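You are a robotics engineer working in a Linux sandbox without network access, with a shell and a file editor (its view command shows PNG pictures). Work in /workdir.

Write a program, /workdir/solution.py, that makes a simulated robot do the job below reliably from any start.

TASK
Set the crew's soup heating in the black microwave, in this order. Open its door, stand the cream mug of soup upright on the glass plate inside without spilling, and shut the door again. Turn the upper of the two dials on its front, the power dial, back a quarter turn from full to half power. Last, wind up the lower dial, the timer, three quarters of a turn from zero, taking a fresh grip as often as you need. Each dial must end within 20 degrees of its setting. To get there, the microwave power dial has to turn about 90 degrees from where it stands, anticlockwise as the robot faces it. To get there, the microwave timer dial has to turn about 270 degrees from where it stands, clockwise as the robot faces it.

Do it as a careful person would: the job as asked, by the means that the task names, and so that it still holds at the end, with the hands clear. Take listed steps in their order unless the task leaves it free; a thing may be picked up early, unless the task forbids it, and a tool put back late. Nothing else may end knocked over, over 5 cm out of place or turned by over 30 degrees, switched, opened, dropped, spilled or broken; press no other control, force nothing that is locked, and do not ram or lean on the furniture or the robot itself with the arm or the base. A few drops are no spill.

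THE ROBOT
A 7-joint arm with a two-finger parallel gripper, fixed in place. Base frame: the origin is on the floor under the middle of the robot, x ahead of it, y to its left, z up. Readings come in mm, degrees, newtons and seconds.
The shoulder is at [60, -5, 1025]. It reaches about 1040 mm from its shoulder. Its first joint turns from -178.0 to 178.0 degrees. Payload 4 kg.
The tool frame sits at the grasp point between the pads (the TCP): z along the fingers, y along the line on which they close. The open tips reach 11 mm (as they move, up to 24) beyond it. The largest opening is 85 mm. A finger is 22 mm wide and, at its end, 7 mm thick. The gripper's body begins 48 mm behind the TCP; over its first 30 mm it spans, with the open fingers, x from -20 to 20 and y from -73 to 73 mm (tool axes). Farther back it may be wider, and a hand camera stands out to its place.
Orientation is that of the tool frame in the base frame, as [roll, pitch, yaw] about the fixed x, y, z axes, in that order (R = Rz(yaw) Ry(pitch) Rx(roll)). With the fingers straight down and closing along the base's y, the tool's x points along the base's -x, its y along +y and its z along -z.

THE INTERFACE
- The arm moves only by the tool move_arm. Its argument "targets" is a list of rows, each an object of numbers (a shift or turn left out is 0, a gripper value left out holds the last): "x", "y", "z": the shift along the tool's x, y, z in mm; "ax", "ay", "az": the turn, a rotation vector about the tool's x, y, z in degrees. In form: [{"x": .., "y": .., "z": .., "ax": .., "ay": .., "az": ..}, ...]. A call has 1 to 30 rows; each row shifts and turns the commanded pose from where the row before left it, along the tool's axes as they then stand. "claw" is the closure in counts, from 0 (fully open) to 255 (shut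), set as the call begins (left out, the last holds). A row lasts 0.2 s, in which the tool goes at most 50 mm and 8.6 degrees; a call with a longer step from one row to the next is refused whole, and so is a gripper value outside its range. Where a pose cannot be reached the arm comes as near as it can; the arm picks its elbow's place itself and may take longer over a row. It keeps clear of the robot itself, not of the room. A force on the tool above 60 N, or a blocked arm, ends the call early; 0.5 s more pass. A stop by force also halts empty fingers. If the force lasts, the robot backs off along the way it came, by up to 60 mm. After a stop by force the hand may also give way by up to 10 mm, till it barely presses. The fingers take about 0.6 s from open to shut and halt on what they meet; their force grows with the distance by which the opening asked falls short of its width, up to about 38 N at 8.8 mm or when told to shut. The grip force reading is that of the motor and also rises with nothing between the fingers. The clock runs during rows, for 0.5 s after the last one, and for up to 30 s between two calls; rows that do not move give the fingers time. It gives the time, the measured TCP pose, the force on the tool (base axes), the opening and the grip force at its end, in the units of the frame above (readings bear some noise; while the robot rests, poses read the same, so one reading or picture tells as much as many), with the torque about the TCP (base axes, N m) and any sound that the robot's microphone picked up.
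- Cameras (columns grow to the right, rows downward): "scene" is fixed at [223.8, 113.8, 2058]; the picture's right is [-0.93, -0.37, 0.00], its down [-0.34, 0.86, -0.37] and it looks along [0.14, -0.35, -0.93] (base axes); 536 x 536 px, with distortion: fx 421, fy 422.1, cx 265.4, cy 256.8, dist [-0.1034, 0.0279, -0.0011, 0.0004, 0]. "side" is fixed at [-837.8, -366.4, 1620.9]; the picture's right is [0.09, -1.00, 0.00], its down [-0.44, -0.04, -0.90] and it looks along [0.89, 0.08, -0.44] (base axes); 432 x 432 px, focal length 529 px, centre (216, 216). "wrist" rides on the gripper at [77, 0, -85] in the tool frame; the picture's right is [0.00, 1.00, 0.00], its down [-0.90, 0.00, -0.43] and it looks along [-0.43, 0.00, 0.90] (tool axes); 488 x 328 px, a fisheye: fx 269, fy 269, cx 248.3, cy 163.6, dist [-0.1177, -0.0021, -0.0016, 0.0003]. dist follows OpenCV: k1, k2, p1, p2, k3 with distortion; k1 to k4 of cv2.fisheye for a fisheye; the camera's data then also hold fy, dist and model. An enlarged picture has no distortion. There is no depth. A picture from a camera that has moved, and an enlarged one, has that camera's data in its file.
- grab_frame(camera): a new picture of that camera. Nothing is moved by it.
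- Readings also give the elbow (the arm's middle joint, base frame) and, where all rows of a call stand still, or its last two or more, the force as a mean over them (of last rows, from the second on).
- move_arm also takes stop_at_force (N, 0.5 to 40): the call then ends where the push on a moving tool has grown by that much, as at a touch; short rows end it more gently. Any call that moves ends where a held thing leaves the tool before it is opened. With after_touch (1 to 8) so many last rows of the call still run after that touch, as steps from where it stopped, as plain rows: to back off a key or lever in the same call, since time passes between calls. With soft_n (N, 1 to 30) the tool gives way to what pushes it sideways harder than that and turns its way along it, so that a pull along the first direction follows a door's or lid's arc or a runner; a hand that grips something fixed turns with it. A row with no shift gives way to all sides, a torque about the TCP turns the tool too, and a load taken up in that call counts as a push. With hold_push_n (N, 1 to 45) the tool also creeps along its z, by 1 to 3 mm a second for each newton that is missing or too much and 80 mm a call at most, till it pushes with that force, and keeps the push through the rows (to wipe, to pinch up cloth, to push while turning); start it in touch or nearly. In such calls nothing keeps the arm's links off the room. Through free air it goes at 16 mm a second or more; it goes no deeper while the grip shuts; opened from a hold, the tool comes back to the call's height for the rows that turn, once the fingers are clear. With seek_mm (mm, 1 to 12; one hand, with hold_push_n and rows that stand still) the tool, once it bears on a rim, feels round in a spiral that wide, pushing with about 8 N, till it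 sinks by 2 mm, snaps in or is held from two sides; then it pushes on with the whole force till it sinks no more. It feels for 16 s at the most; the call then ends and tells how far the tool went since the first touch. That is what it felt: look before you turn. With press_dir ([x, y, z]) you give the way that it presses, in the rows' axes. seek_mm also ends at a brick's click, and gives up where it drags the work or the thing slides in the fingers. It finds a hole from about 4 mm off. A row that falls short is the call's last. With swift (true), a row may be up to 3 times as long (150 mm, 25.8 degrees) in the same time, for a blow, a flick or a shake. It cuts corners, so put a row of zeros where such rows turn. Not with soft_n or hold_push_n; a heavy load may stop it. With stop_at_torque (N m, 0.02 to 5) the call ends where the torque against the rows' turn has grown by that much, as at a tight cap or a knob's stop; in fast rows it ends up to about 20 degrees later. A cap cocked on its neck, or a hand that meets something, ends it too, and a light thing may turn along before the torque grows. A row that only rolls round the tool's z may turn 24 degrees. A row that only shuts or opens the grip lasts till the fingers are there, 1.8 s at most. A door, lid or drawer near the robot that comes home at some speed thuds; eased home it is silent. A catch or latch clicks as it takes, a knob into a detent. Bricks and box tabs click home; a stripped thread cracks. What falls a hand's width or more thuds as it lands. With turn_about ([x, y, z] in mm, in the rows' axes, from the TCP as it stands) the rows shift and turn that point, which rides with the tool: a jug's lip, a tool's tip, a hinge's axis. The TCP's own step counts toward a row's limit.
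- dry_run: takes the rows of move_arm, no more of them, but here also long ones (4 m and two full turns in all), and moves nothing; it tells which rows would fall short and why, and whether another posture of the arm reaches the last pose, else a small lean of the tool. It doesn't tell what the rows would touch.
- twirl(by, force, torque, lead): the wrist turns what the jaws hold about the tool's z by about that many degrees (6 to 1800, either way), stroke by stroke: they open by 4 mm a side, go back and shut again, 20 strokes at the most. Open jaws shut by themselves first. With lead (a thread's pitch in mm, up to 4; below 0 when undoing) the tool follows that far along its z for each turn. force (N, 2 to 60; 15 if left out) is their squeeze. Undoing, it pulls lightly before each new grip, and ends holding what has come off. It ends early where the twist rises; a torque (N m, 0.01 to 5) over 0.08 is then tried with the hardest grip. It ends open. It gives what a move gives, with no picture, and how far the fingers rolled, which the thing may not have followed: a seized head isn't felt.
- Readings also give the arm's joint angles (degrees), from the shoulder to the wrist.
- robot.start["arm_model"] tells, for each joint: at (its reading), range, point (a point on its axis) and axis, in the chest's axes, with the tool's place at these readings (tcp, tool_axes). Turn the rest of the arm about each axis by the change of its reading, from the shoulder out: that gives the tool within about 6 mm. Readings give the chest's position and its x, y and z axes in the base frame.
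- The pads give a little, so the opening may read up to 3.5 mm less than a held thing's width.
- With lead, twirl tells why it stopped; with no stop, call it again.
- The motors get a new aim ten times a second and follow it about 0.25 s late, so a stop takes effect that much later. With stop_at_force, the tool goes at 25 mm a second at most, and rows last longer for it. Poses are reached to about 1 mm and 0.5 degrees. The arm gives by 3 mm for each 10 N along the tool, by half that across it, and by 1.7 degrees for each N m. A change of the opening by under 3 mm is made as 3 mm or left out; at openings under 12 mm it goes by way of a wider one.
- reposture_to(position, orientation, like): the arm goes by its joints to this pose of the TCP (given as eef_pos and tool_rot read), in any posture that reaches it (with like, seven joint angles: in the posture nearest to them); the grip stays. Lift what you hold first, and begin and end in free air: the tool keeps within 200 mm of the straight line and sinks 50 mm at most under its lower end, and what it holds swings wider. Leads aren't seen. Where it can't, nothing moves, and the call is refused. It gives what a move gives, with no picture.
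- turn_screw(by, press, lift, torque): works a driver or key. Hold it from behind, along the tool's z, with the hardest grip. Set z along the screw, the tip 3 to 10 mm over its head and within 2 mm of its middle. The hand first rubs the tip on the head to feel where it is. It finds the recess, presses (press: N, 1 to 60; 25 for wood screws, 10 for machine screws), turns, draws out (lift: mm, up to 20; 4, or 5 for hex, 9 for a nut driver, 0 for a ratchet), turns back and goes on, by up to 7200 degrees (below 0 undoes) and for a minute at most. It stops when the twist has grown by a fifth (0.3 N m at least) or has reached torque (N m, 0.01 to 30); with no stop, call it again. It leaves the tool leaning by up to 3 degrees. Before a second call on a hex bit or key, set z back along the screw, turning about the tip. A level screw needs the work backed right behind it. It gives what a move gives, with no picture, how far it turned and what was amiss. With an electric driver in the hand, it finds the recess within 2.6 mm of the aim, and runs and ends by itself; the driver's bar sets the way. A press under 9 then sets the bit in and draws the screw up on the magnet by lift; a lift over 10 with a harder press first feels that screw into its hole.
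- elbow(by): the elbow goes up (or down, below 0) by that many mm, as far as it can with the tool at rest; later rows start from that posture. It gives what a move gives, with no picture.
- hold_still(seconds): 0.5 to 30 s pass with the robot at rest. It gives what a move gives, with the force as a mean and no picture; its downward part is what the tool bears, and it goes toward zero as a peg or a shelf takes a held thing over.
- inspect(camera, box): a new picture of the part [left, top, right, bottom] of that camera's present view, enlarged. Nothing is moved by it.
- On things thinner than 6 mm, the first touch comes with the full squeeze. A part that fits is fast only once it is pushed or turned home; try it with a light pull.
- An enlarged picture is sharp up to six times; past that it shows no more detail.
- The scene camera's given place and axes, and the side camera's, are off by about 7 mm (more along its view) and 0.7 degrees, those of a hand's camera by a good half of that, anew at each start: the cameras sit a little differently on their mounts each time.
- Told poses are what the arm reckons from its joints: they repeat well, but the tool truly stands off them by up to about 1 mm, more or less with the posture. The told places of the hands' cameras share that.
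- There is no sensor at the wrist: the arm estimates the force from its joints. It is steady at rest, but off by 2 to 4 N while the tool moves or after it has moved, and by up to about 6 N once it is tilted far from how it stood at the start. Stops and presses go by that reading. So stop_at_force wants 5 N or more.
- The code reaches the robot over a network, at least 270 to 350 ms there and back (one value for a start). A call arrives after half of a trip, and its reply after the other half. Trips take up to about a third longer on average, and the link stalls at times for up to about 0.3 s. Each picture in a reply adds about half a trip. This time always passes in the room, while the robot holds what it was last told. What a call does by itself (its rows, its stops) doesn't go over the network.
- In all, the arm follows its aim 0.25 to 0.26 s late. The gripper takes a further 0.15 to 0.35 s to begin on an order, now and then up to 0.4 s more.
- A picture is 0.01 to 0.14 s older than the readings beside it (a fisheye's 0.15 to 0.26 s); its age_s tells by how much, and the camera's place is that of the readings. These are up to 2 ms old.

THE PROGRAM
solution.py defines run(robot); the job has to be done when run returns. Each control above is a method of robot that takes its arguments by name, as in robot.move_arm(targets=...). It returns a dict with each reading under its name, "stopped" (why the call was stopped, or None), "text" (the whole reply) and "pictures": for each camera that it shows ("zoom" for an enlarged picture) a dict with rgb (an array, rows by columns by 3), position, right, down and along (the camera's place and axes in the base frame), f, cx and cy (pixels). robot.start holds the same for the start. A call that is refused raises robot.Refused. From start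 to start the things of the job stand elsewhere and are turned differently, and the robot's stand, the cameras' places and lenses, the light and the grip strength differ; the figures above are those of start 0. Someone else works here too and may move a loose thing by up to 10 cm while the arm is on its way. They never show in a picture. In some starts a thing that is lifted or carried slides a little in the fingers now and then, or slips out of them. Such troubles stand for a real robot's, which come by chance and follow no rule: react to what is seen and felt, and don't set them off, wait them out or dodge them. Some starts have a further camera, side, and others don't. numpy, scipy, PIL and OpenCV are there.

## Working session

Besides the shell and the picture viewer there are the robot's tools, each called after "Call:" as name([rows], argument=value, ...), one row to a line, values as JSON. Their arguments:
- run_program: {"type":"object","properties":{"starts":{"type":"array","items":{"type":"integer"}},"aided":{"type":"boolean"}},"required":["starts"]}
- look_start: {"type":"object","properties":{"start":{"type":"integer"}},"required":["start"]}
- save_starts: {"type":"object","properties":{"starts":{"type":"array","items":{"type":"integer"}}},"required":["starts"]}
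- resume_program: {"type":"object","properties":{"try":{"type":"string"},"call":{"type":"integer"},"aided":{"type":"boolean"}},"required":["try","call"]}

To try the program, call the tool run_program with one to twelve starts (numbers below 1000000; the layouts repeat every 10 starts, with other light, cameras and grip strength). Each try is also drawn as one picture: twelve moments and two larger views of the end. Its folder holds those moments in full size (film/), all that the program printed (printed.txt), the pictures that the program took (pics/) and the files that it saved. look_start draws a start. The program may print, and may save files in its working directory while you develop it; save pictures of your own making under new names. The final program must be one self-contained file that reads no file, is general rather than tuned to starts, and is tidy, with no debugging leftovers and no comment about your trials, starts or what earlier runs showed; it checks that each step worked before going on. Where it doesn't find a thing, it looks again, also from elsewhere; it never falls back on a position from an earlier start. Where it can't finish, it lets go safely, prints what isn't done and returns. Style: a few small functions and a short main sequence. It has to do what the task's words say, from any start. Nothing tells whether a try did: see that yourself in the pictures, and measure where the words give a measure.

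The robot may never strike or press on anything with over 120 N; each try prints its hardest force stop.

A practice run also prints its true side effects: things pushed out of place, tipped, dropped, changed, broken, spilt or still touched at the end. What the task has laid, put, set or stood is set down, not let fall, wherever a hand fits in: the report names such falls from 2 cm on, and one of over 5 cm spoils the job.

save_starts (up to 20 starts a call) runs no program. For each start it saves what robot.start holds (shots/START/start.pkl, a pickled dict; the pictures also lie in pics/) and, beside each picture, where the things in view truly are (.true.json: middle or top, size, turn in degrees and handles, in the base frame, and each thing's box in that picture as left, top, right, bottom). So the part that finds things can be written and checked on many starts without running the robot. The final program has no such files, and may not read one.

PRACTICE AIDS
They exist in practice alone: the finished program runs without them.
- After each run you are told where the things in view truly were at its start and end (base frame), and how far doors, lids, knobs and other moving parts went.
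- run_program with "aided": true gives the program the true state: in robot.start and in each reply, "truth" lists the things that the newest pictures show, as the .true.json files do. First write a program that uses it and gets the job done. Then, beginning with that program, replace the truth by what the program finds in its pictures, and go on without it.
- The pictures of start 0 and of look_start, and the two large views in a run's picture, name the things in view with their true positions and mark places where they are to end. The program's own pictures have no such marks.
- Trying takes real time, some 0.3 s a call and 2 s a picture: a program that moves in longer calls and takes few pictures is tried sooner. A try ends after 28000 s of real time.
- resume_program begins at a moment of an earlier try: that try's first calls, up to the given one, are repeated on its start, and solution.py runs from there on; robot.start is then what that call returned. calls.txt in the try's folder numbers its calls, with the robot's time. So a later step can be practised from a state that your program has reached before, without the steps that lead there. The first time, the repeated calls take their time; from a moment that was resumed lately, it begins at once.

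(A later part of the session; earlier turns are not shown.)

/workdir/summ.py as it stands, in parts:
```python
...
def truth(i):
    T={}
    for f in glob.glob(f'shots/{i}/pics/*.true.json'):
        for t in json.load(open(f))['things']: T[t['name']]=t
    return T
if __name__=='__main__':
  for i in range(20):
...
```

View /workdir/v/scene0.png

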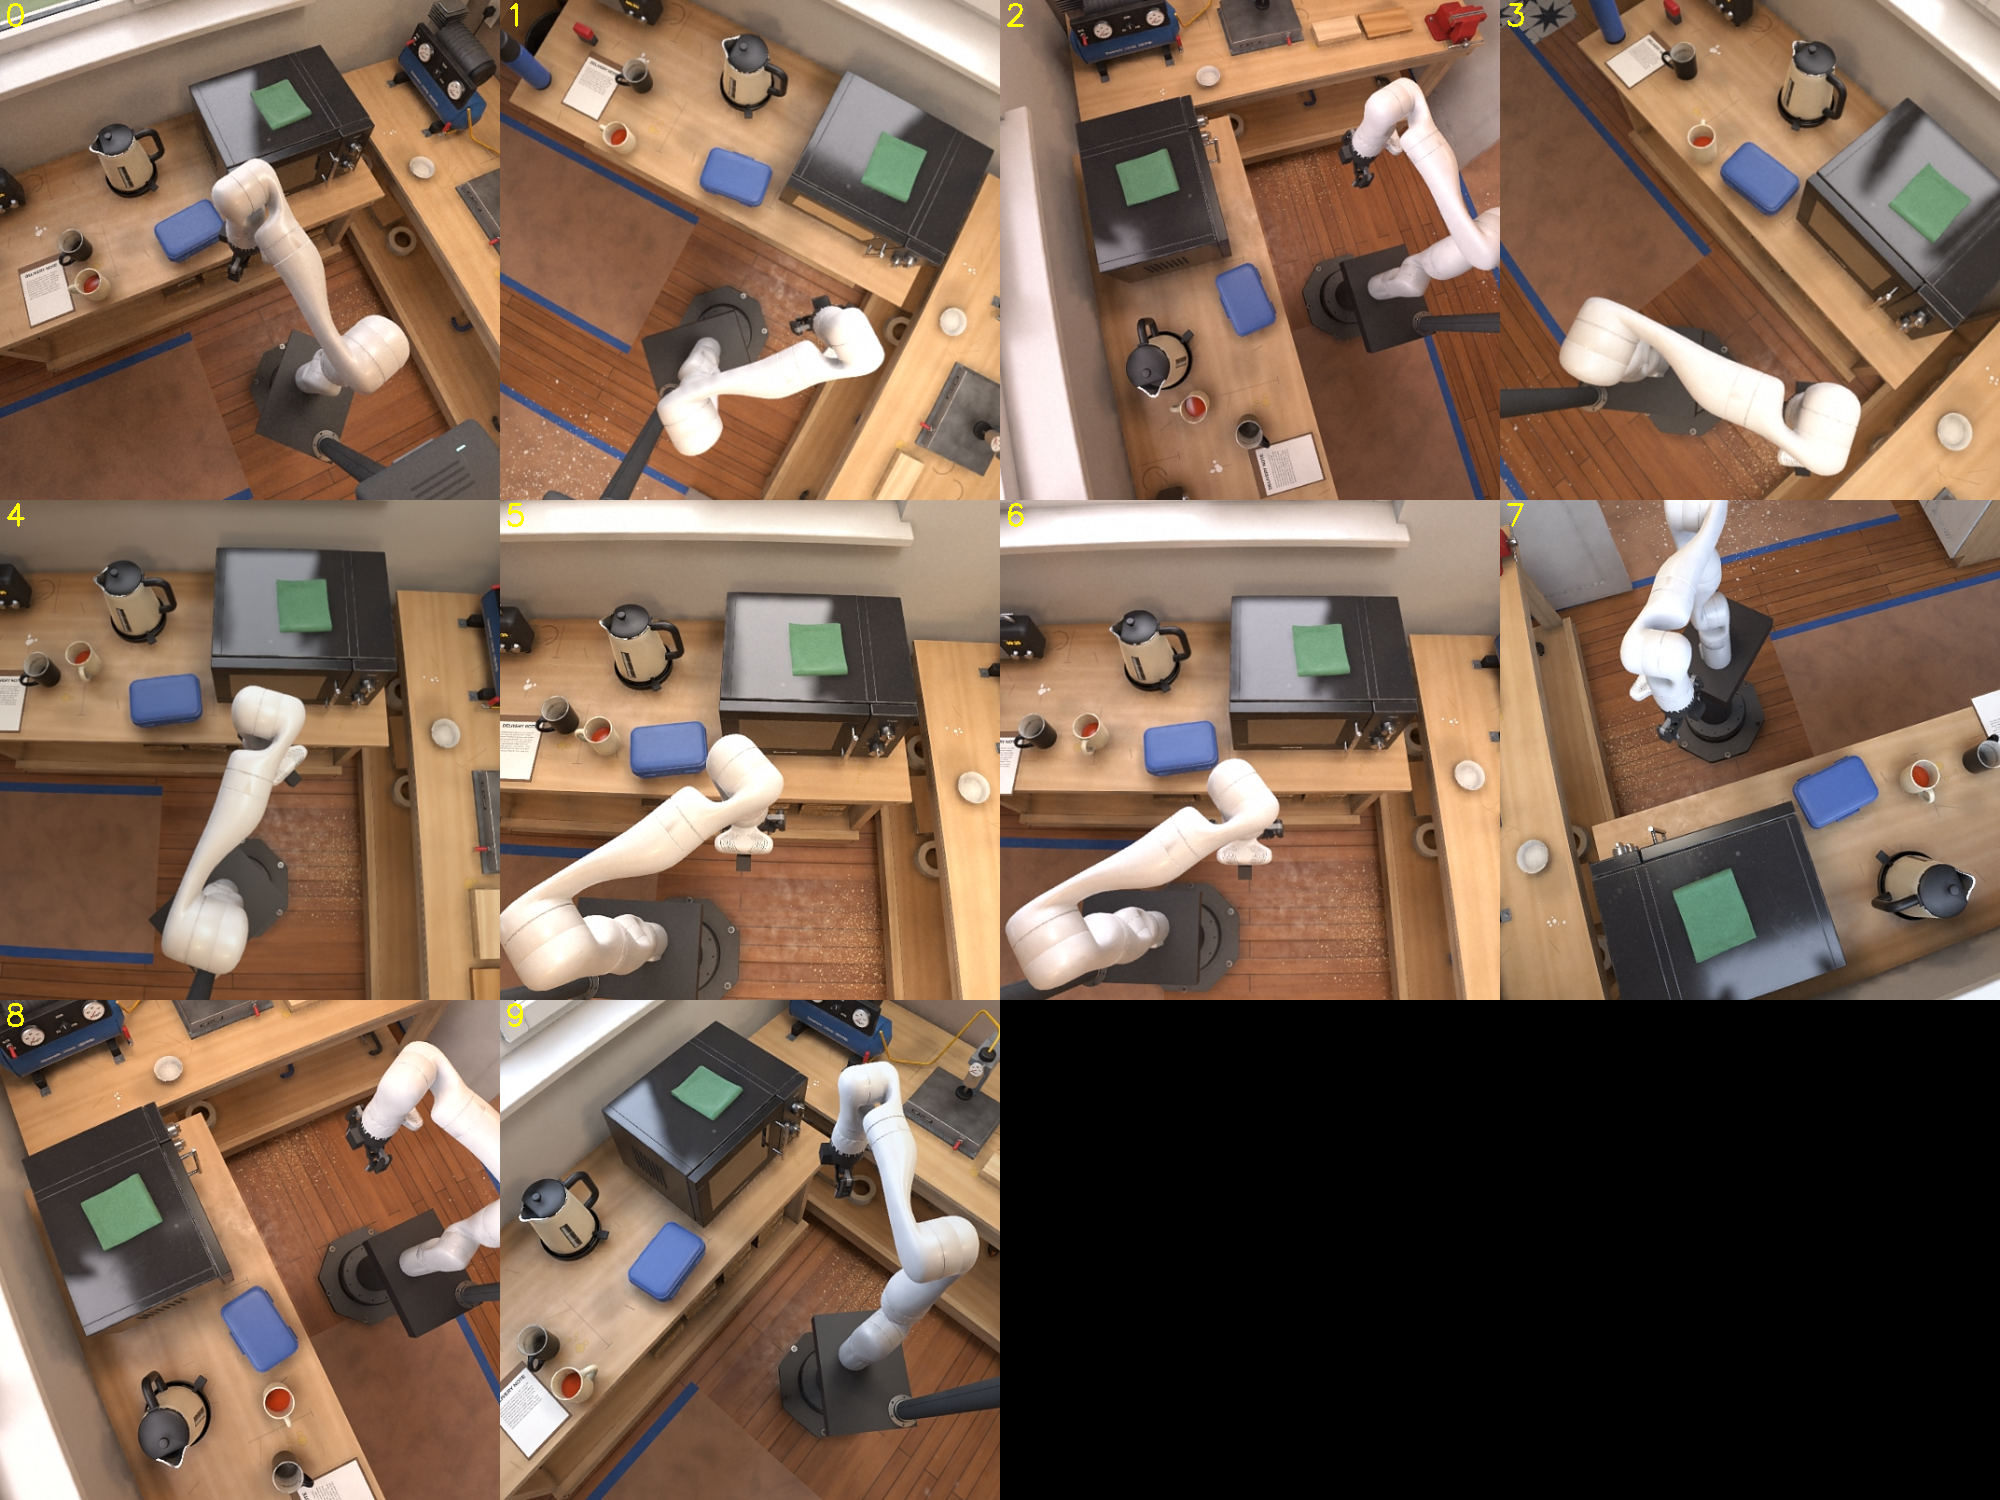

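View /workdir/v/side0.png

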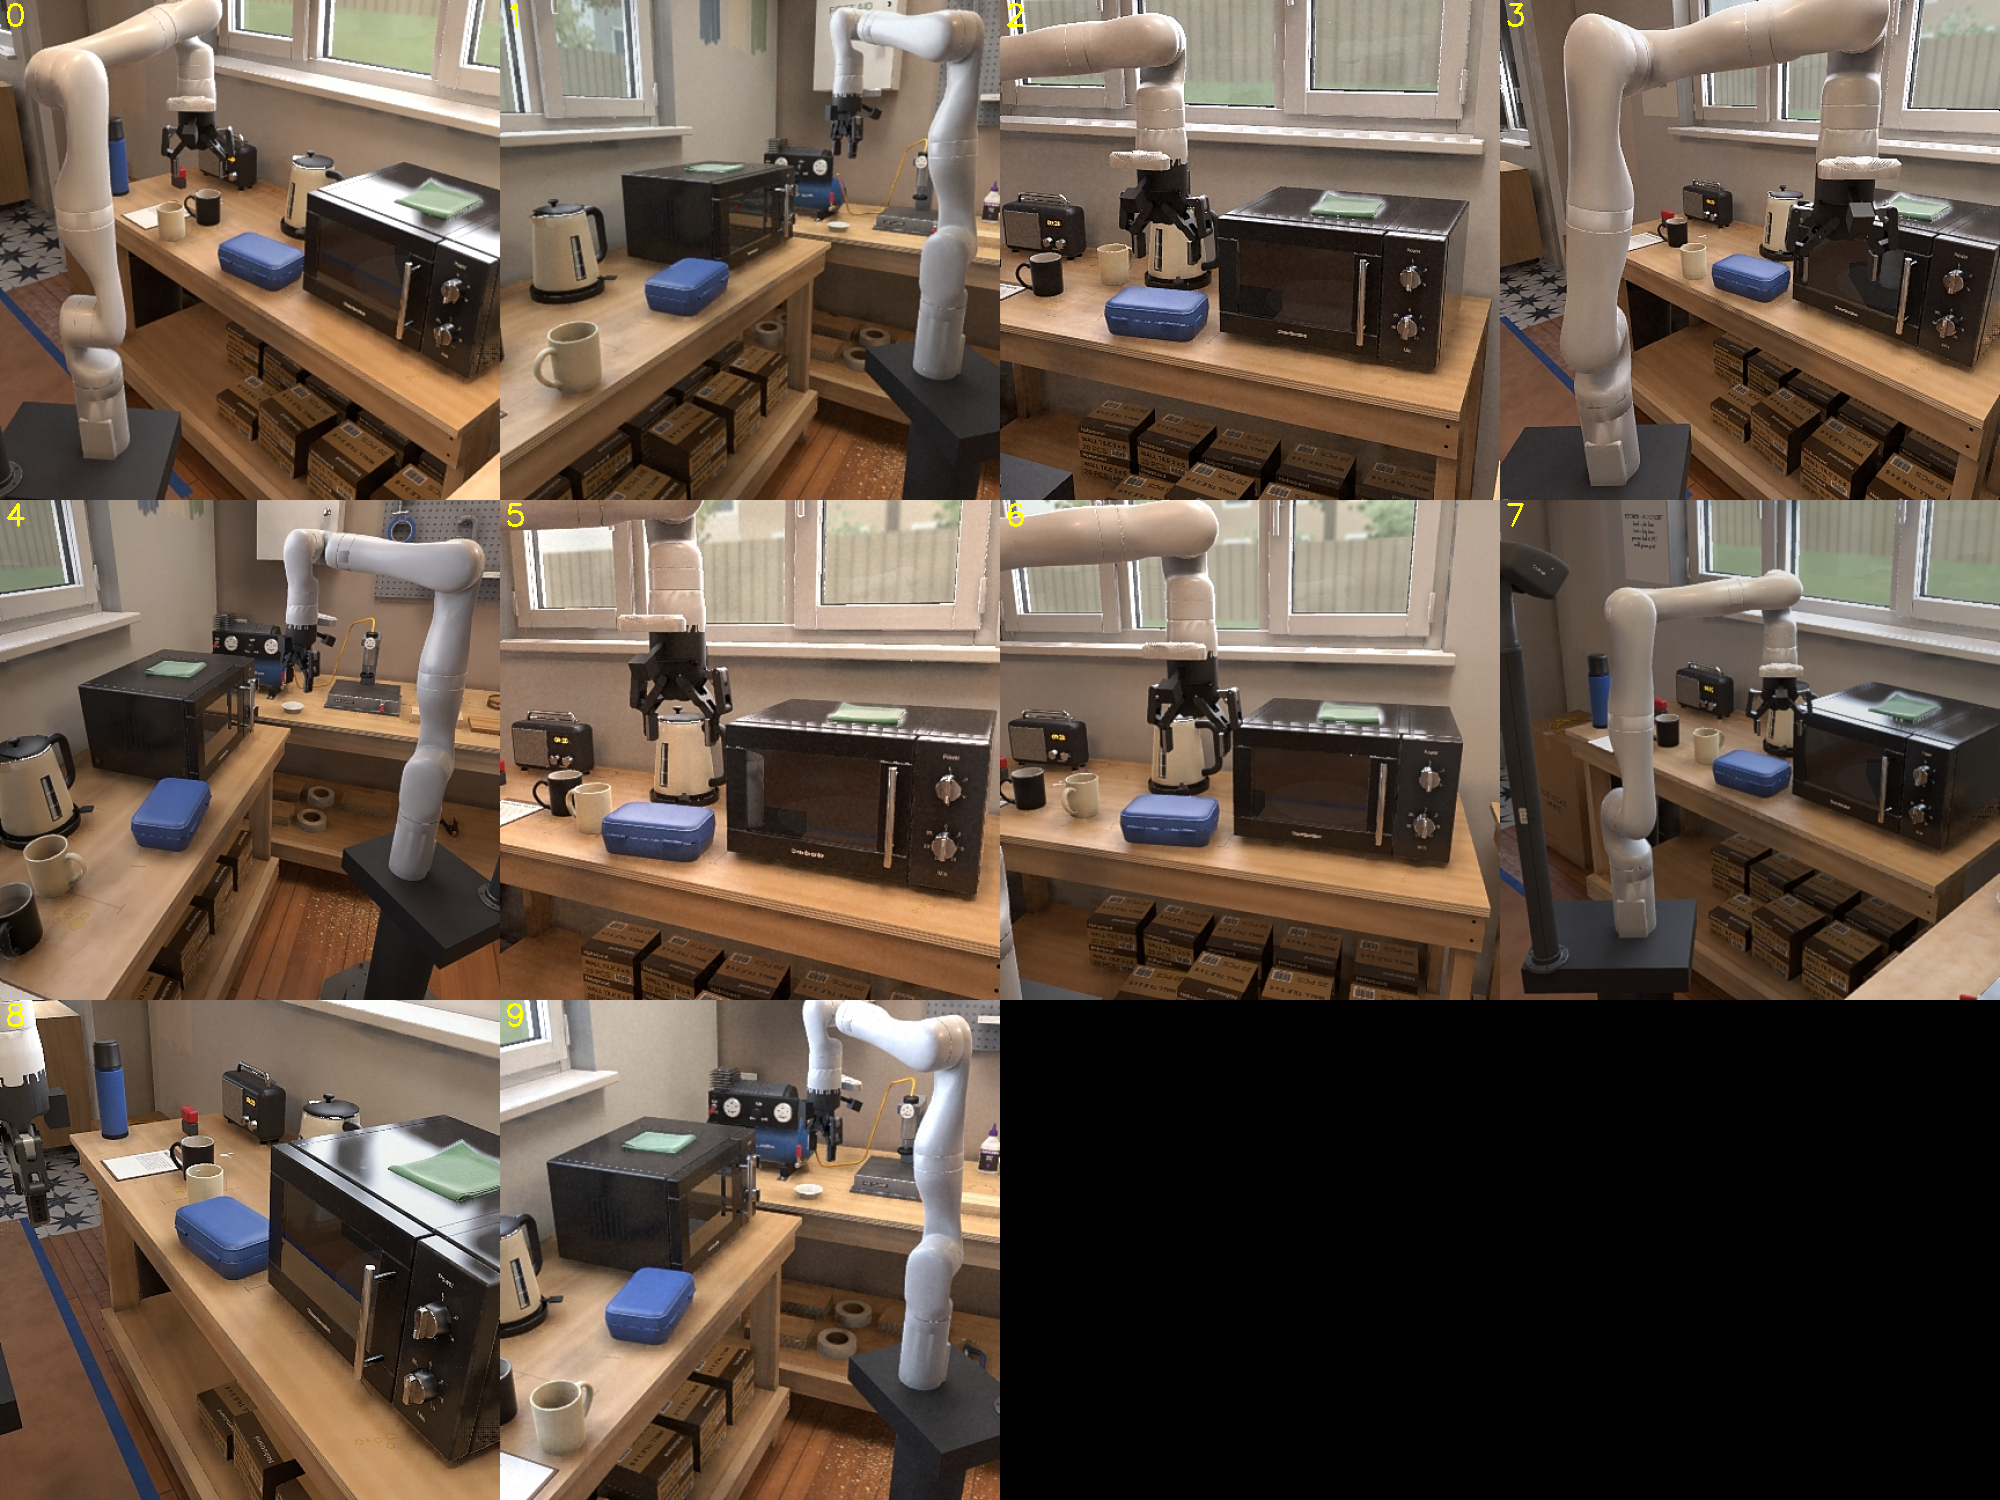

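View /workdir/v/scene1.png

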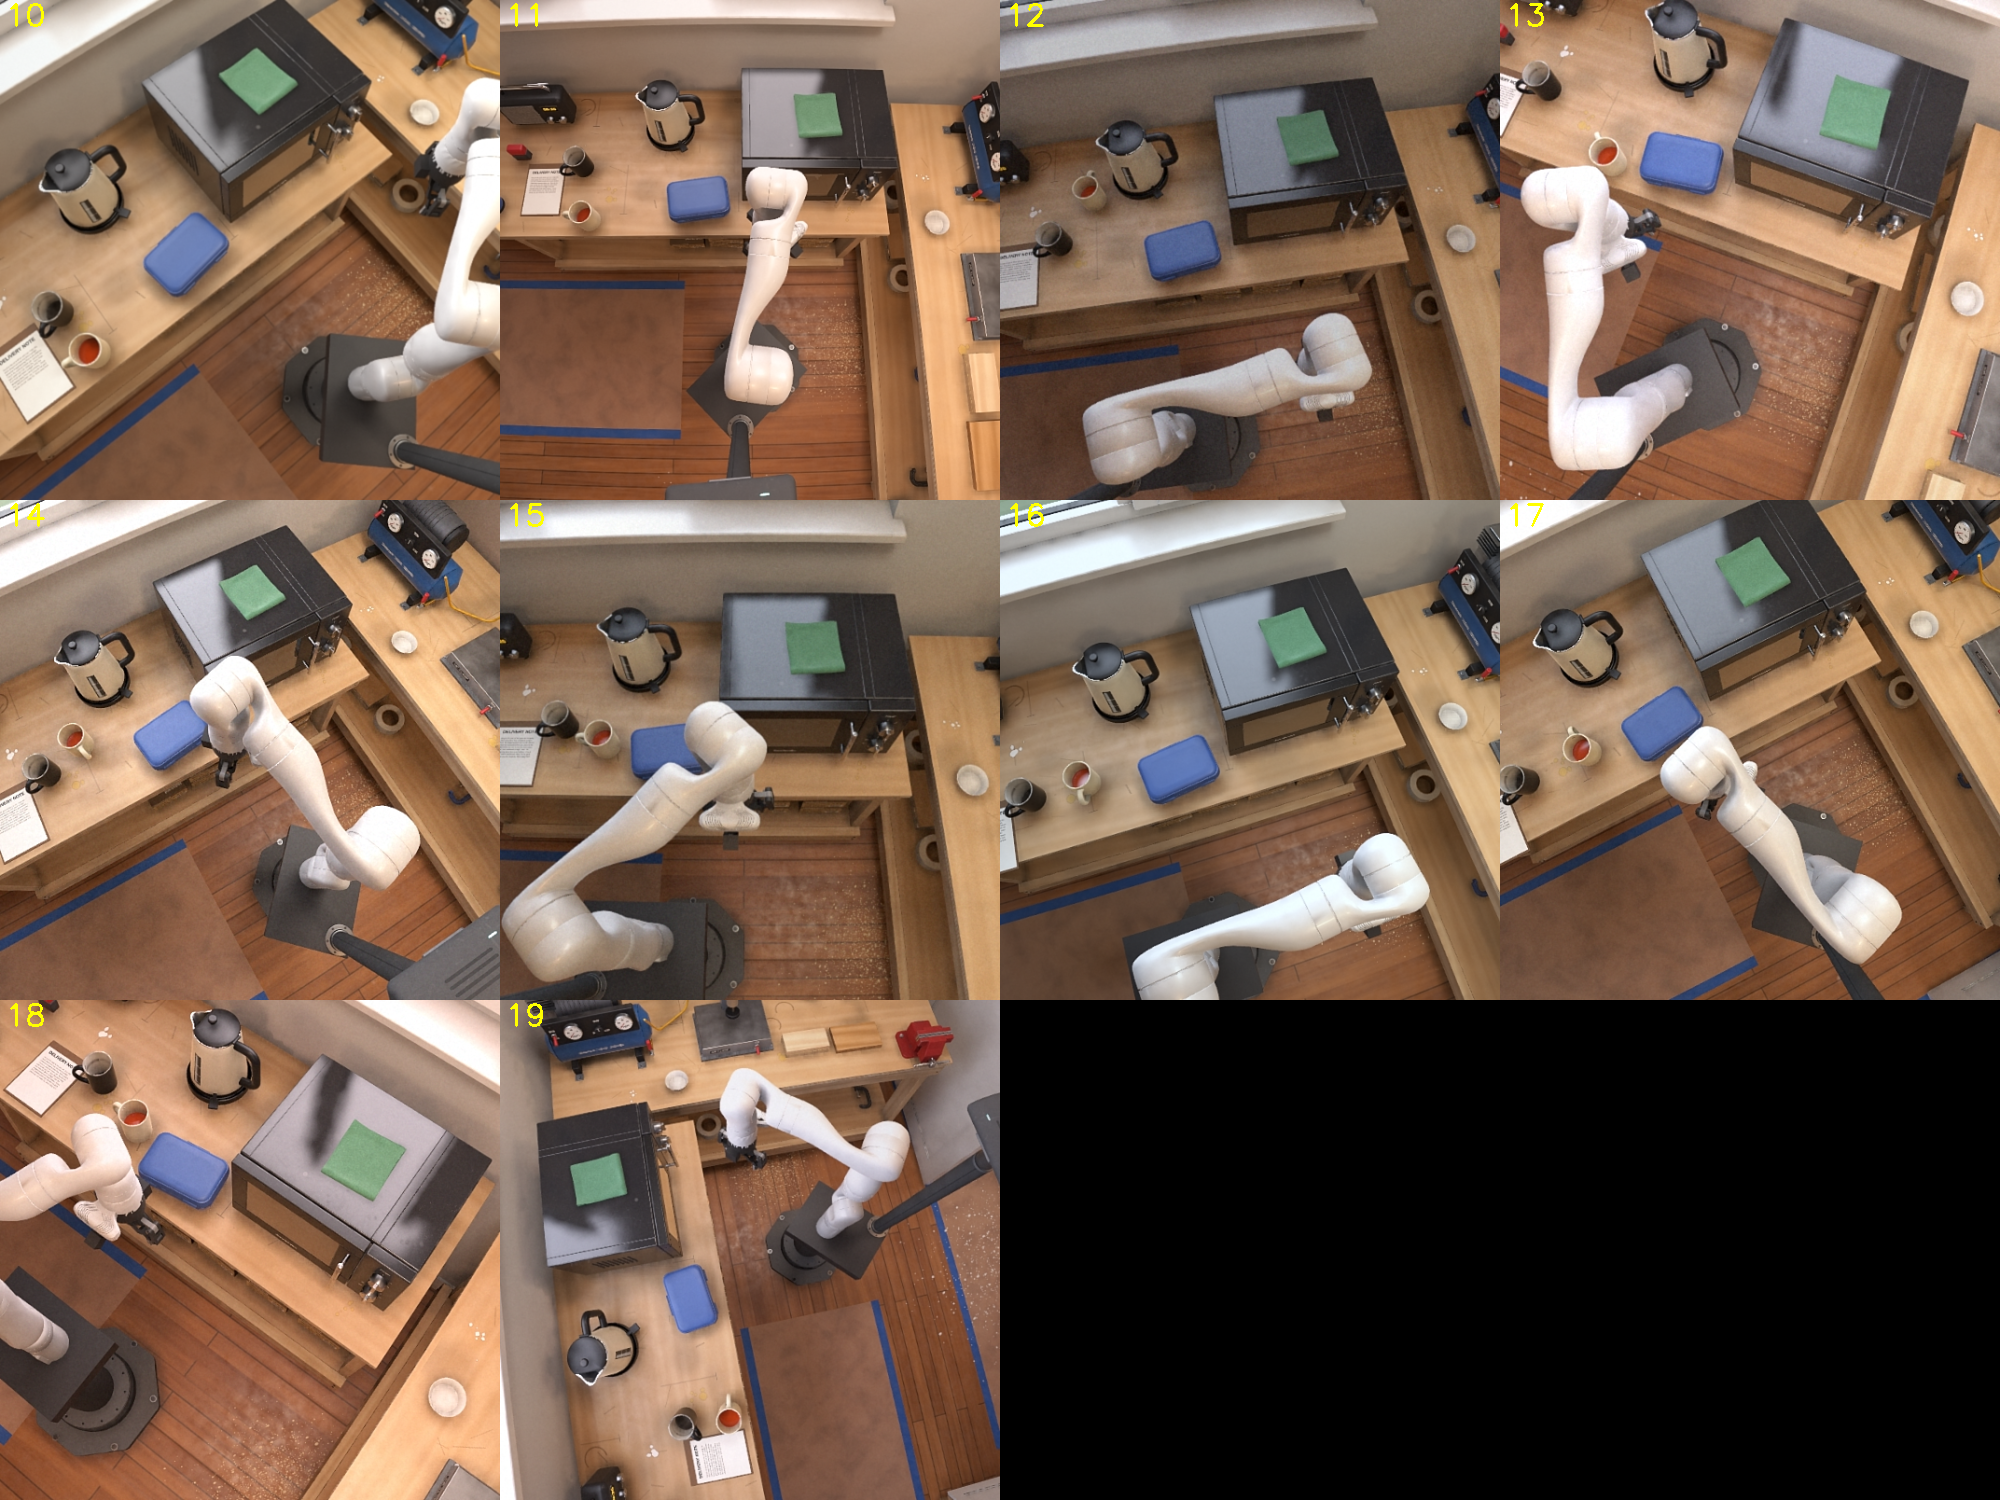

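```bash
cd /workdir; cat > lib.py <<'E'
import numpy as np, cv2, pickle, time
from scipy.spatial.transform import Rotation as Rot
np.set_printoptions(precision=1, suppress=True, linewidth=200)
def rz(a): return Rot.from_euler('z',a,degrees=True).as_matrix()
def rv(v): return Rot.from_rotvec(v,degrees=True).as_matrix()
def tool(yaw,pitch,roll=0):
    """z heading yaw, pitched down by pitch; roll 0: camera on top"""
    base=np.array([[0,0,1],[0,-1,0],[1,0,0]],float)
    return rz(yaw)@rv([0,pitch,0])@base@rz(roll)
class Kin:
    def __init__(s,start):
        m=start['arm_model']; C=np.array(start['chest axes']).T; o=np.array(start['chest position'])
        s.q0=np.array(m['at']); s.rng=np.array(m['range'])
        s.pt=np.array(m['point'])@C.T+o; s.ax=np.array(m['axis'])@C.T; s.ax/=np.linalg.norm(s.ax,axis=1)[:,None]
        s.tcp=C@np.array(m['tcp'])+o; s.R=C@np.array(m['tool_axes']).T
    def fk(s,q):
        R=np.eye(3); t=np.zeros(3); P=[];A=[]
        Rs=Rot.from_rotvec(s.ax*np.radians(np.array(q)-s.q0)[:,None]).as_matrix()
        for i in range(7):
            P.append(R@s.pt[i]+t); A.append(R@s.ax[i])
            t=t+R@(s.pt[i]-Rs[i]@s.pt[i]); R=R@Rs[i]
        return R@s.tcp+t,R@s.R,np.array(P),np.array(A)
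    def ik(s,p,R,q,it=60):
        q=np.array(q,float)
        for _ in range(it):
            pp,RR,P,A=s.fk(q)
            e=np.r_[(p-pp)/300,Rot.from_matrix(R@RR.T).as_rotvec()]
            if np.abs(e).max()<1e-4: break
            J=np.vstack([np.cross(A,pp-P).T/300,A.T])
            d=J.T@np.linalg.solve(J@J.T+1e-4*np.eye(6),e)
            d*=min(1,0.3/np.abs(d).max())
            q=np.clip(q+np.degrees(d),s.rng[:,0],s.rng[:,1])
        return q,np.abs(e).max()
class Arm:
    def __init__(s,robot,verbose=True):
        s.r=robot; s.last=robot.start; s.v=verbose; s.log=[]
    @property
    def p(s): return np.array(s.last['eef_pos'],float)
    @property
    def R(s): return Rot.from_euler('xyz',s.last['tool_rot'],degrees=True).as_matrix()
    @property
    def q(s): return np.array(s.last['joint angles'],float)
    @property
    def F(s): return np.array(s.last['contact_force'],float)
    def call(s,name,**k):
        r=getattr(s.r,name)(**k)
        if 'eef_pos' in r: s.last=r
        s.log.append((name,k,{a:b for a,b in r.items()}))
        if s.v and name not in('grab_frame','inspect','dry_run'):
            print(name,'t',r.get('t'),'p',s.p,'q',s.q,'F',s.F,'M',r.get('moment'),'op',r.get('opening'),r.get('finger_force'),'stop',r['stopped'],[l for l in r['text'].split('\n') if l.split(':')[0] not in ('t','eef_pos','tool_rot','contact_force','moment','opening','finger_force','joint angles','elbow','chest position','chest axes')])
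        return r
    def rows(s,poses,mm=40,deg=7,start=None):
        p,R=start or (s.p,s.R); out=[]
        for p1,R1 in poses:
            w=Rot.from_matrix(R.T@R1).as_rotvec(degrees=True); d=np.array(p1)-p
            n=max(1,int(np.ceil(max(np.linalg.norm(d)/mm,np.linalg.norm(w)/deg))))
            for i in range(n):
                l=R.T@d/n
                out.append(dict(zip(('x','y','z','ax','ay','az'),map(float,np.r_[l,w/n]))))
                R=R@rv(w/n)
            p=np.array(p1,float)
        return out
    def path(s,poses,mm=40,deg=7,**k):
        rows=s.rows(poses,mm,deg)
        for i in range(0,len(rows),30):
            r=s.call('move_arm',targets=rows[i:i+30],**k)
            if r['stopped']: break
        return r
    def go(s,p,R=None,**k): return s.path([(p,s.R if R is None else R)],**k)
    def grip(s,claw,n=4,**k): return s.call('move_arm',targets=[{}]*n,claw=claw,**k)
    def save(s,name='log.pkl'): pickle.dump(s.log,open(name,'wb'))
class Frame:
    def __init__(s,o,yaw): s.o=np.array([o[0],o[1],0.]); s.yaw=yaw; s.R=rz(yaw)
    def P(s,*v): return s.o+s.R@np.array(v,float)
    def inv(s,p): return (np.array(p)-s.o)@s.R
    def T(s,yaw,pitch,roll=0): return tool(s.yaw+yaw,pitch,roll)
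def true_frame(truth):
    T={t['name']:t for t in (truth['things'] if isinstance(truth,dict) else truth)}
    a=T['microwave timer dial']['axis']
    return Frame(T['microwave door']['pivot'],np.degrees(np.arctan2(a[1],a[0]))),T
E
cat > solution.py <<'E'
import sys; sys.path.insert(0,'/workdir')
from lib import *
def run(robot):
    a=Arm(robot)
    print(robot.start['truth'])
    M,T=true_frame(robot.start['truth'])
    r=a.go(a.p+[0,0,60]); print(r['text'], list(r), list(r['pictures']))
    r=a.go(M.P(-250,-250,1280),M.T(0,60,180))
    r=a.call('grab_frame',camera='wrist'); print(r['text'],list(r))
    r=a.go(M.P(-220,-250,1200),M.T(0,50,180))
    r=a.call('grab_frame',camera='wrist')
    r=a.call('inspect',camera='wrist',box=[94,40,394,240]); print(r['text'],list(r),{k:(v if k!='rgb' else v.shape) for k,v in r['pictures']['zoom'].items()})
    r=a.go(M.P(-130,-380,1120),M.T(0,45,180))
    r=a.call('grab_frame',camera='wrist')
    r=a.call('inspect',camera='wrist',box=[154,60,334,240]); print({k:(v if k!='rgb' else v.shape) for k,v in r['pictures']['zoom'].items()})
    r=a.call('grab_frame',camera='scene')
    r=a.call('inspect',camera='scene',box=[190,40,420,230]); print({k:(v if k!='rgb' else v.shape) for k,v in r['pictures']['zoom'].items()})
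    r=a.call('inspect',camera='scene',box=[40,230,140,330]); print({k:(v if k!='rgb' else v.shape) for k,v in r['pictures']['zoom'].items()})
    r=a.call('dry_run',targets=[{'z':-300},{'z':2000}]); print(r)
    a.grip(128); a.grip(255); a.grip(0)
    a.save()
E
```

```text
(no output)
```

Call:
run_program(starts=[0], aided=true)

```text
start 0: the program crashed; ended at 12 s after 13 calls; force stops 0; side effects: none; picture: runs/002_start0/film.png
truly, at the start (base frame, mm): microwave door middle [363.0, -511.0, 1001.0], turned to 0.0 degrees (shut 0.0, open 100.0); crew mug middle [794.0, 20.0, 907.0], turned 37.0 degrees; microwave power dial middle [182.0, -653.0, 1054.0], turned to 180.0 degrees (shut 0.0, open 180.0); microwave timer dial middle [182.0, -653.0, 957.0], turned to 0.0 degrees (shut 0.0, open 300.0); lunch box lid middle [582.0, -270.0, 927.0], turned to -0.0 degrees (shut 0.0, open 105.0); lunch box middle [580.0, -269.0, 881.0], turned 53.0 degrees
truly, at the end (base frame, mm): microwave door middle [363.0, -511.0, 1001.0], turned to 0.0 degrees (shut 0.0, open 100.0); crew mug middle [794.0, 20.0, 907.0], turned 37.0 degrees; microwave power dial middle [182.0, -653.0, 1054.0], turned to 180.0 degrees (shut 0.0, open 180.0); microwave timer dial middle [182.0, -653.0, 957.0], turned to 0.0 degrees (shut 0.0, open 300.0); crew towel middle [438.0, -665.0, 1133.0], its own corners [[452.0, -765.0, 1131.0], [456.0, -761.0, 1133.0], [453.0, -758.0, 1134.0], [448.0, -759.0, 1136.0]], 27% lying open; glue dish middle [-71.0, -806.0, 873.0], turned 45.0 degrees; microwave turntable middle [474.0, -634.0, 908.0], turned to 0.0 degrees (shut 0.0, open 90.0)
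truly, parts that move: microwave door turns from 0 (shut) to 100 (open) degrees: 0 at the start, 0 to 0 on the way, 0 at the end; microwave power dial turns from 0 (shut) to 180 (open) degrees: 180 at the start, 180 to 180 on the way, 180 at the end; microwave timer dial turns from 0 (shut) to 300 (open) degrees: 0 at the start, 0 to 0 on the way, 0 at the end; lunch box lid turns from 0 (shut) to 105 (open) degrees: -0 at the start, -0 to -0 on the way, -0 at the end; microwave turntable turns from 0 (shut) to 90 (open) degrees: 0 at the start, 0 to 0 on the way, 0 at the end
tool's z of", 'chest position', 'chest axes', 'truth', 'pictures'] []
move_arm t 3.7 p [ 120.9 -379.5 1280.6] q [ -21.1  -11.9   60.7   74.9   -7.6   87.2 -142.9] F [ 0.9 -1.6  0. ] M [0.22, 0.2, 0.04] op 85.1 0.0 stop None ["joints allow a turn about the tool's z of: [40.0, -360.0]"]
taken ['stopped', 'text', 'taken', 'truth', 'pictures']
move_arm t 5.7 p [ 142.8 -400.7 1200.3] q [ -22.7  -19.9   56.    98.9   -7.3   59.4 -141.3] F [ 1.6 -0.8  0.7] M [0.03, 0.23, 0.06] op 85.1 0.0 stop None ["joints allow a turn about the tool's z of: [50.0, -360.0]"]
1.19 times; it has an f, cx and cy of its own ['stopped', 'text', '1.19 times; it has an f, cx and cy of its own', 'truth', 'pictures'] {'position': array([  63.1, -320.6, 1214.3]), 'right': array([ 0.7,  0.7, -0. ]), 'down': array([ 0.3, -0.3,  0.9]), 'along': array([ 0.6, -0.6, -0.4]), 'f': 319.9, 'cx': 254.4, 'cy': 288.7, 'age_s': 0.233, 'rgb': (488, 488, 3)}
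move_arm t 8.6 p [ 115.2 -555.2 1119.7] q [  26.4  -29.   107.7   93.    -5.7   44.2 -129.7] F [ 2.5 -2.1  2.1] M [0.42, 0.58, 0.14] op 85.1 0.1 stop None ["joints allow a turn about the tool's z of: [70.0, -360.0]"]
{'position': array([  34.5, -474.7, 1124.5]), 'right': array([ 0.7,  0.7, -0. ]), 'down': array([ 0.2, -0.2,  0.9]), 'along': array([ 0.7, -0.7, -0.3]), 'f': 637.8, 'cx': 257.0, 'cy': 284.8, 'age_s': 0.237, 'rgb': (488, 488, 3)}
{'position': array([ 223.8,  113.8, 2058. ]), 'right': array([-0.9, -0.4,  0. ]), 'down': array([-0.3,  0.9, -0.4]), 'along': array([ 0.1, -0.3, -0.9]), 'f': 947.1, 'cx': 174.6, 'cy': 550.5, 'age_s': 0.023, 'rgb': (536, 536, 3)}
{'position': array([ 223.8,  113.8, 2058. ]), 'right': array([-0.9, -0.4,  0. ]), 'down': array([-0.3,  0.9, -0.4]), 'along': array([ 0.1, -0.3, -0.9]), 'f': 2119.9, 'cx': 1173.5, 'cy': 146.3, 'age_s': 0.044, 'rgb': (536, 536, 3)}
Traceback (most recent call last):
  File "solution.py", line 19, in run
    r=a.call('dry_run',targets=[{'z':-300},{'z':2000}]); print(r)
  File "/workdir/lib.py", line 46, in call
    r=getattr(s.r,name)(**k)
Refused: 2000 is not a number from -1500 to 1500
```

```bash
cd /workdir; ls -R runs/002_start0 | head -60; cat runs/002_start0/calls.txt; cut -c1-700 runs/002_start0/printed.txt | head -30; cat runs/002_start0/pics/*zoom.json | head -c 1500
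```

```text
runs/002_start0:
calls.txt
film
film.png
pics
printed.txt
solution.py

runs/002_start0/film:
00_0s.png
01_0s.png
02_6s.png
03_6s.png
04_6s.png
05_6s.png
06_10s.png
07_10s.png
08_10s.png
09_10s.png
10_12s.png
11_12s.png

runs/002_start0/pics:
000_scene.json
000_scene.png
000_side.json
000_side.png
000_wrist.json
000_wrist.png
003_wrist.json
003_wrist.png
006_wrist.json
006_wrist.png
007_zoom.json
007_zoom.png
009_wrist.json
009_wrist.png
010_zoom.json
010_zoom.png
011_scene.json
011_scene.png
012_zoom.json
012_zoom.png
013_zoom.json
013_zoom.png
1 1.1 s move_arm
2 3.7 s move_arm
3 4.1 s grab_frame
4 5.7 s move_arm
5 6.0 s grab_frame
6 6.6 s inspect
7 8.6 s move_arm
8 9.0 s grab_frame
9 9.5 s inspect
10 10.0 s grab_frame
11 10.5 s inspect
12 11.0 s inspect
[{'name': 'microwave door', 'centre': [363.0, -511.0, 1001.0], 'handles': [[224.0, -576.0, 1001.0]], 'moves': 'turns', 'axis': [0.0, 0.0, -1.0], 'pivot': [475.0, -379.0, 995.0], 'now': 0.0, 'shut_open': [0.0, 100.0]}, {'name': 'crew mug', 'centre': [794.0, 20.0, 907.0], 'size': [116.0, 78.0, 95.0], 'yaw': 37.0, 'tilt': 0, 'foot_top_z': [860.0, 955.0], 'handles': [[837.0, 52.0, 915.0]]}, {'name': 'microwave power dial', 'centre': [182.0, -653.0, 1054.0], 'handles': [[181.0, -653.0, 1054.0]], 'moves': 'turns', 'axis': [0.71, -0.71, 0.0], 'pivot': [191.0, -663.0, 1054.0], 'now': 180.0, 'shut_open': [0.0, 180.0]}, {'name': 'microwave timer dial', 'centre': [182.0, -653.0, 957.0], 'handles': [[18
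move_arm t 1.1 p [ 343.  -155.3 1275.4] q [  -5.3    5.4   28.5   58.4   -2.9  116.7 -147.6] F [-0.2 -1.5 -1.8] M [0.18, 0.04, -0.09] op 85.1 0.0 stop None ["joints allow a turn about the tool's z of: [30.0, -320.0]"]
t: 1.1
eef_pos: [343.0, -155.3, 1275.4]
tool_rot: [180.0, 0.1, -180.0]
contact_force: [-0.2, -1.5, -1.8]
moment: [0.18, 0.04, -0.09]
opening: 85.1
finger_force: 0.0
joint angles: [-5.3, 5.4, 28.5, 58.4, -2.9, 116.7, -147.6]
elbow: [101.9, -10.0, 1442.9]
joints allow a turn about the tool's z of: [30.0, -320.0]
chest position: [0.2, 0.1, 1024.8]
chest axes: [[1.0, 0.0, 0.0], [0.0, 1.0, 0.0], [0.0, 0.0, 1.0]] ['stopped', 'text', 't', 'eef_pos', 'tool_rot', 'contact_force', 'moment', 'opening', 'finger_force', 'joint angles', 'elbow', "joints allow a turn about the tool's z of", 'chest position', 'chest axes', 'truth', 'pictures'] []
move_arm t 3.7 p [ 120.9 -379.5 1280.6] q [ -21.1  -11.9   60.7   74.9   -7.6   87.2 -142.9] F [ 0.9 -1.6  0. ] M [0.22, 0.2, 0.04] op 85.1 0.0 stop None ["joints allow a turn about the tool's z of: [40.0, -360.0]"]
taken ['stopped', 'text', 'taken', 'truth', 'pictures']
move_arm t 5.7 p [ 142.8 -400.7 1200.3] q [ -22.7  -19.9   56.    98.9   -7.3   59.4 -141.3] F [ 1.6 -0.8  0.7] M [0.03, 0.23, 0.06] op 85.1 0.0 stop None ["joints allow a turn about the tool's z of: [50.0, -360.0]"]
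1.19 times; it has an f, cx and cy of its own ['stopped', 'text', '1.19 times; it has an f, cx and cy of its own', 'truth', 'pictures'] {'position': array([  63.1, -320.6, 1214.3]), 'right': array([ 0.7,  0.7, -0. ]), 'down': array([ 0.3, -0.3,  0.9]), 'along': array([ 0.6, -0.6, -0.4]), 'f': 319.9, 'cx': 254.4, 'cy': 288.7, 'age_s': 0.233, 'rgb': (488, 488, 3)}
move_arm t 8.6 p [ 115.2 -555.2 1119.7] q [  26.4  -29.   107.7   93.    -5.7   44.2 -129.7] F [ 2.5 -2.1  2.1] M [0.42, 0.58, 0.14] op 85.1 0.1 stop None ["joints allow a turn about the tool's z of: [70.0, -360.0]"]
{'position': array([  34.5, -474.7, 1124.5]), 'right': array([ 0.7,  0.7, -0. ]), 'down': array([ 0.2, -0.2,  0.9]), 'along': array([ 0.7, -0.7, -0.3]), 'f': 637.8, 'cx': 257.0, 'cy': 284.8, 'age_s': 0.237, 'rgb': (488, 488, 3)}
{'position': array([ 223.8,  113.8, 2058. ]), 'right': array([-0.9, -0.4,  0. ]), 'down': array([-0.3,  0.9, -0.4]), 'along': array([ 0.1, -0.3, -0.9]), 'f': 947.1, 'cx': 174.6, 'cy': 550.5, 'age_s': 0.023, 'rgb': (536, 536, 3)}
{'position': array([ 223.8,  113.8, 2058. ]), 'right': array([-0.9, -0.4,  0. ]), 'down': array([-0.3,  0.9, -0.4]), 'along': array([ 0.1, -0.3, -0.9]), 'f': 2119.9, 'cx': 1173.5, 'cy': 146.3, 'age_s': 0.044, 'rgb': (536, 536, 3)}
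Traceback (most recent call last):
  File "solution.py", line 19, in run
    r=a.call('dry_run',targets=[{'z':-300},{'z':2000}]); print(r)
  File "/workdir/lib.py", line 46, in call
{"position": [63.1, -320.6, 1214.3], "right": [0.7084, 0.7058, -0.0019], "down": [0.2933, -0.292, 0.9103], "along": [0.6419, -0.6454, -0.4139], "f": 319.9, "cx": 254.4, "cy": 288.7, "age_s": 0.233}{"position": [34.5, -474.7, 1124.5], "right": [0.7069, 0.7073, -0.0013], "down": [0.2362, -0.2342, 0.943], "along": [0.6668, -0.6669, -0.3327], "f": 637.8, "cx": 257.0, "cy": 284.8, "age_s": 0.237}{"position": [223.8, 113.8, 2058.0], "right": [-0.9306, -0.3661, 0.0], "down": [-0.3398, 0.8638, -0.3721], "along": [0.1362, -0.3463, -0.9282], "f": 947.1, "cx": 174.6, "cy": 550.5, "age_s": 0.023}{"position": [223.8, 113.8, 2058.0], "right": [-0.9306, -0.3661, 0.0], "down": [-0.3398, 0.8638, -0.3721], "along": [0.1362, -0.3463, -0.9282], "f": 2119.9, "cx": 1173.5, "cy": 146.3, "age_s": 0.044}
```

```bash
cd /workdir; cat > mont.py <<'E'
import sys, cv2, numpy as np
def mont(ims,out,cols=3,w=None,labels=None):
    ims=[cv2.imread(i) if isinstance(i,str) else i for i in ims]
    if w: ims=[cv2.resize(i,(w,int(i.shape[0]*w/i.shape[1])),interpolation=cv2.INTER_AREA if w<i.shape[1] else cv2.INTER_CUBIC) for i in ims]
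    W=max(i.shape[1] for i in ims); rows=[]
    for k in range(0,len(ims),cols):
        r=ims[k:k+cols]; H=max(i.shape[0] for i in r)
        r=[cv2.copyMakeBorder(i,0,H-i.shape[0],0,W-i.shape[1],cv2.BORDER_CONSTANT) for i in r]
        if labels:
            for j,i in enumerate(r): cv2.putText(i,str(labels[k+j]),(4,16),0,.55,(0,255,255),2)
        r+=[r[0]*0]*(cols-len(r)); rows.append(np.hstack(r))
    cv2.imwrite(out,np.vstack(rows))
if __name__=='__main__':
    out,cols,w=sys.argv[1],int(sys.argv[2]),int(sys.argv[3])
    mont(sys.argv[4:],out,cols,w or None,[f.split('/')[-1][:-4] for f in sys.argv[4:]])
E
cd runs/002_start0/pics; python3 ../../../mont.py /workdir/v/a.png 3 0 003_wrist.png 006_wrist.png 009_wrist.png 007_zoom.png 010_zoom.png 012_zoom.png 013_zoom.png
```

```text
(no output)
```

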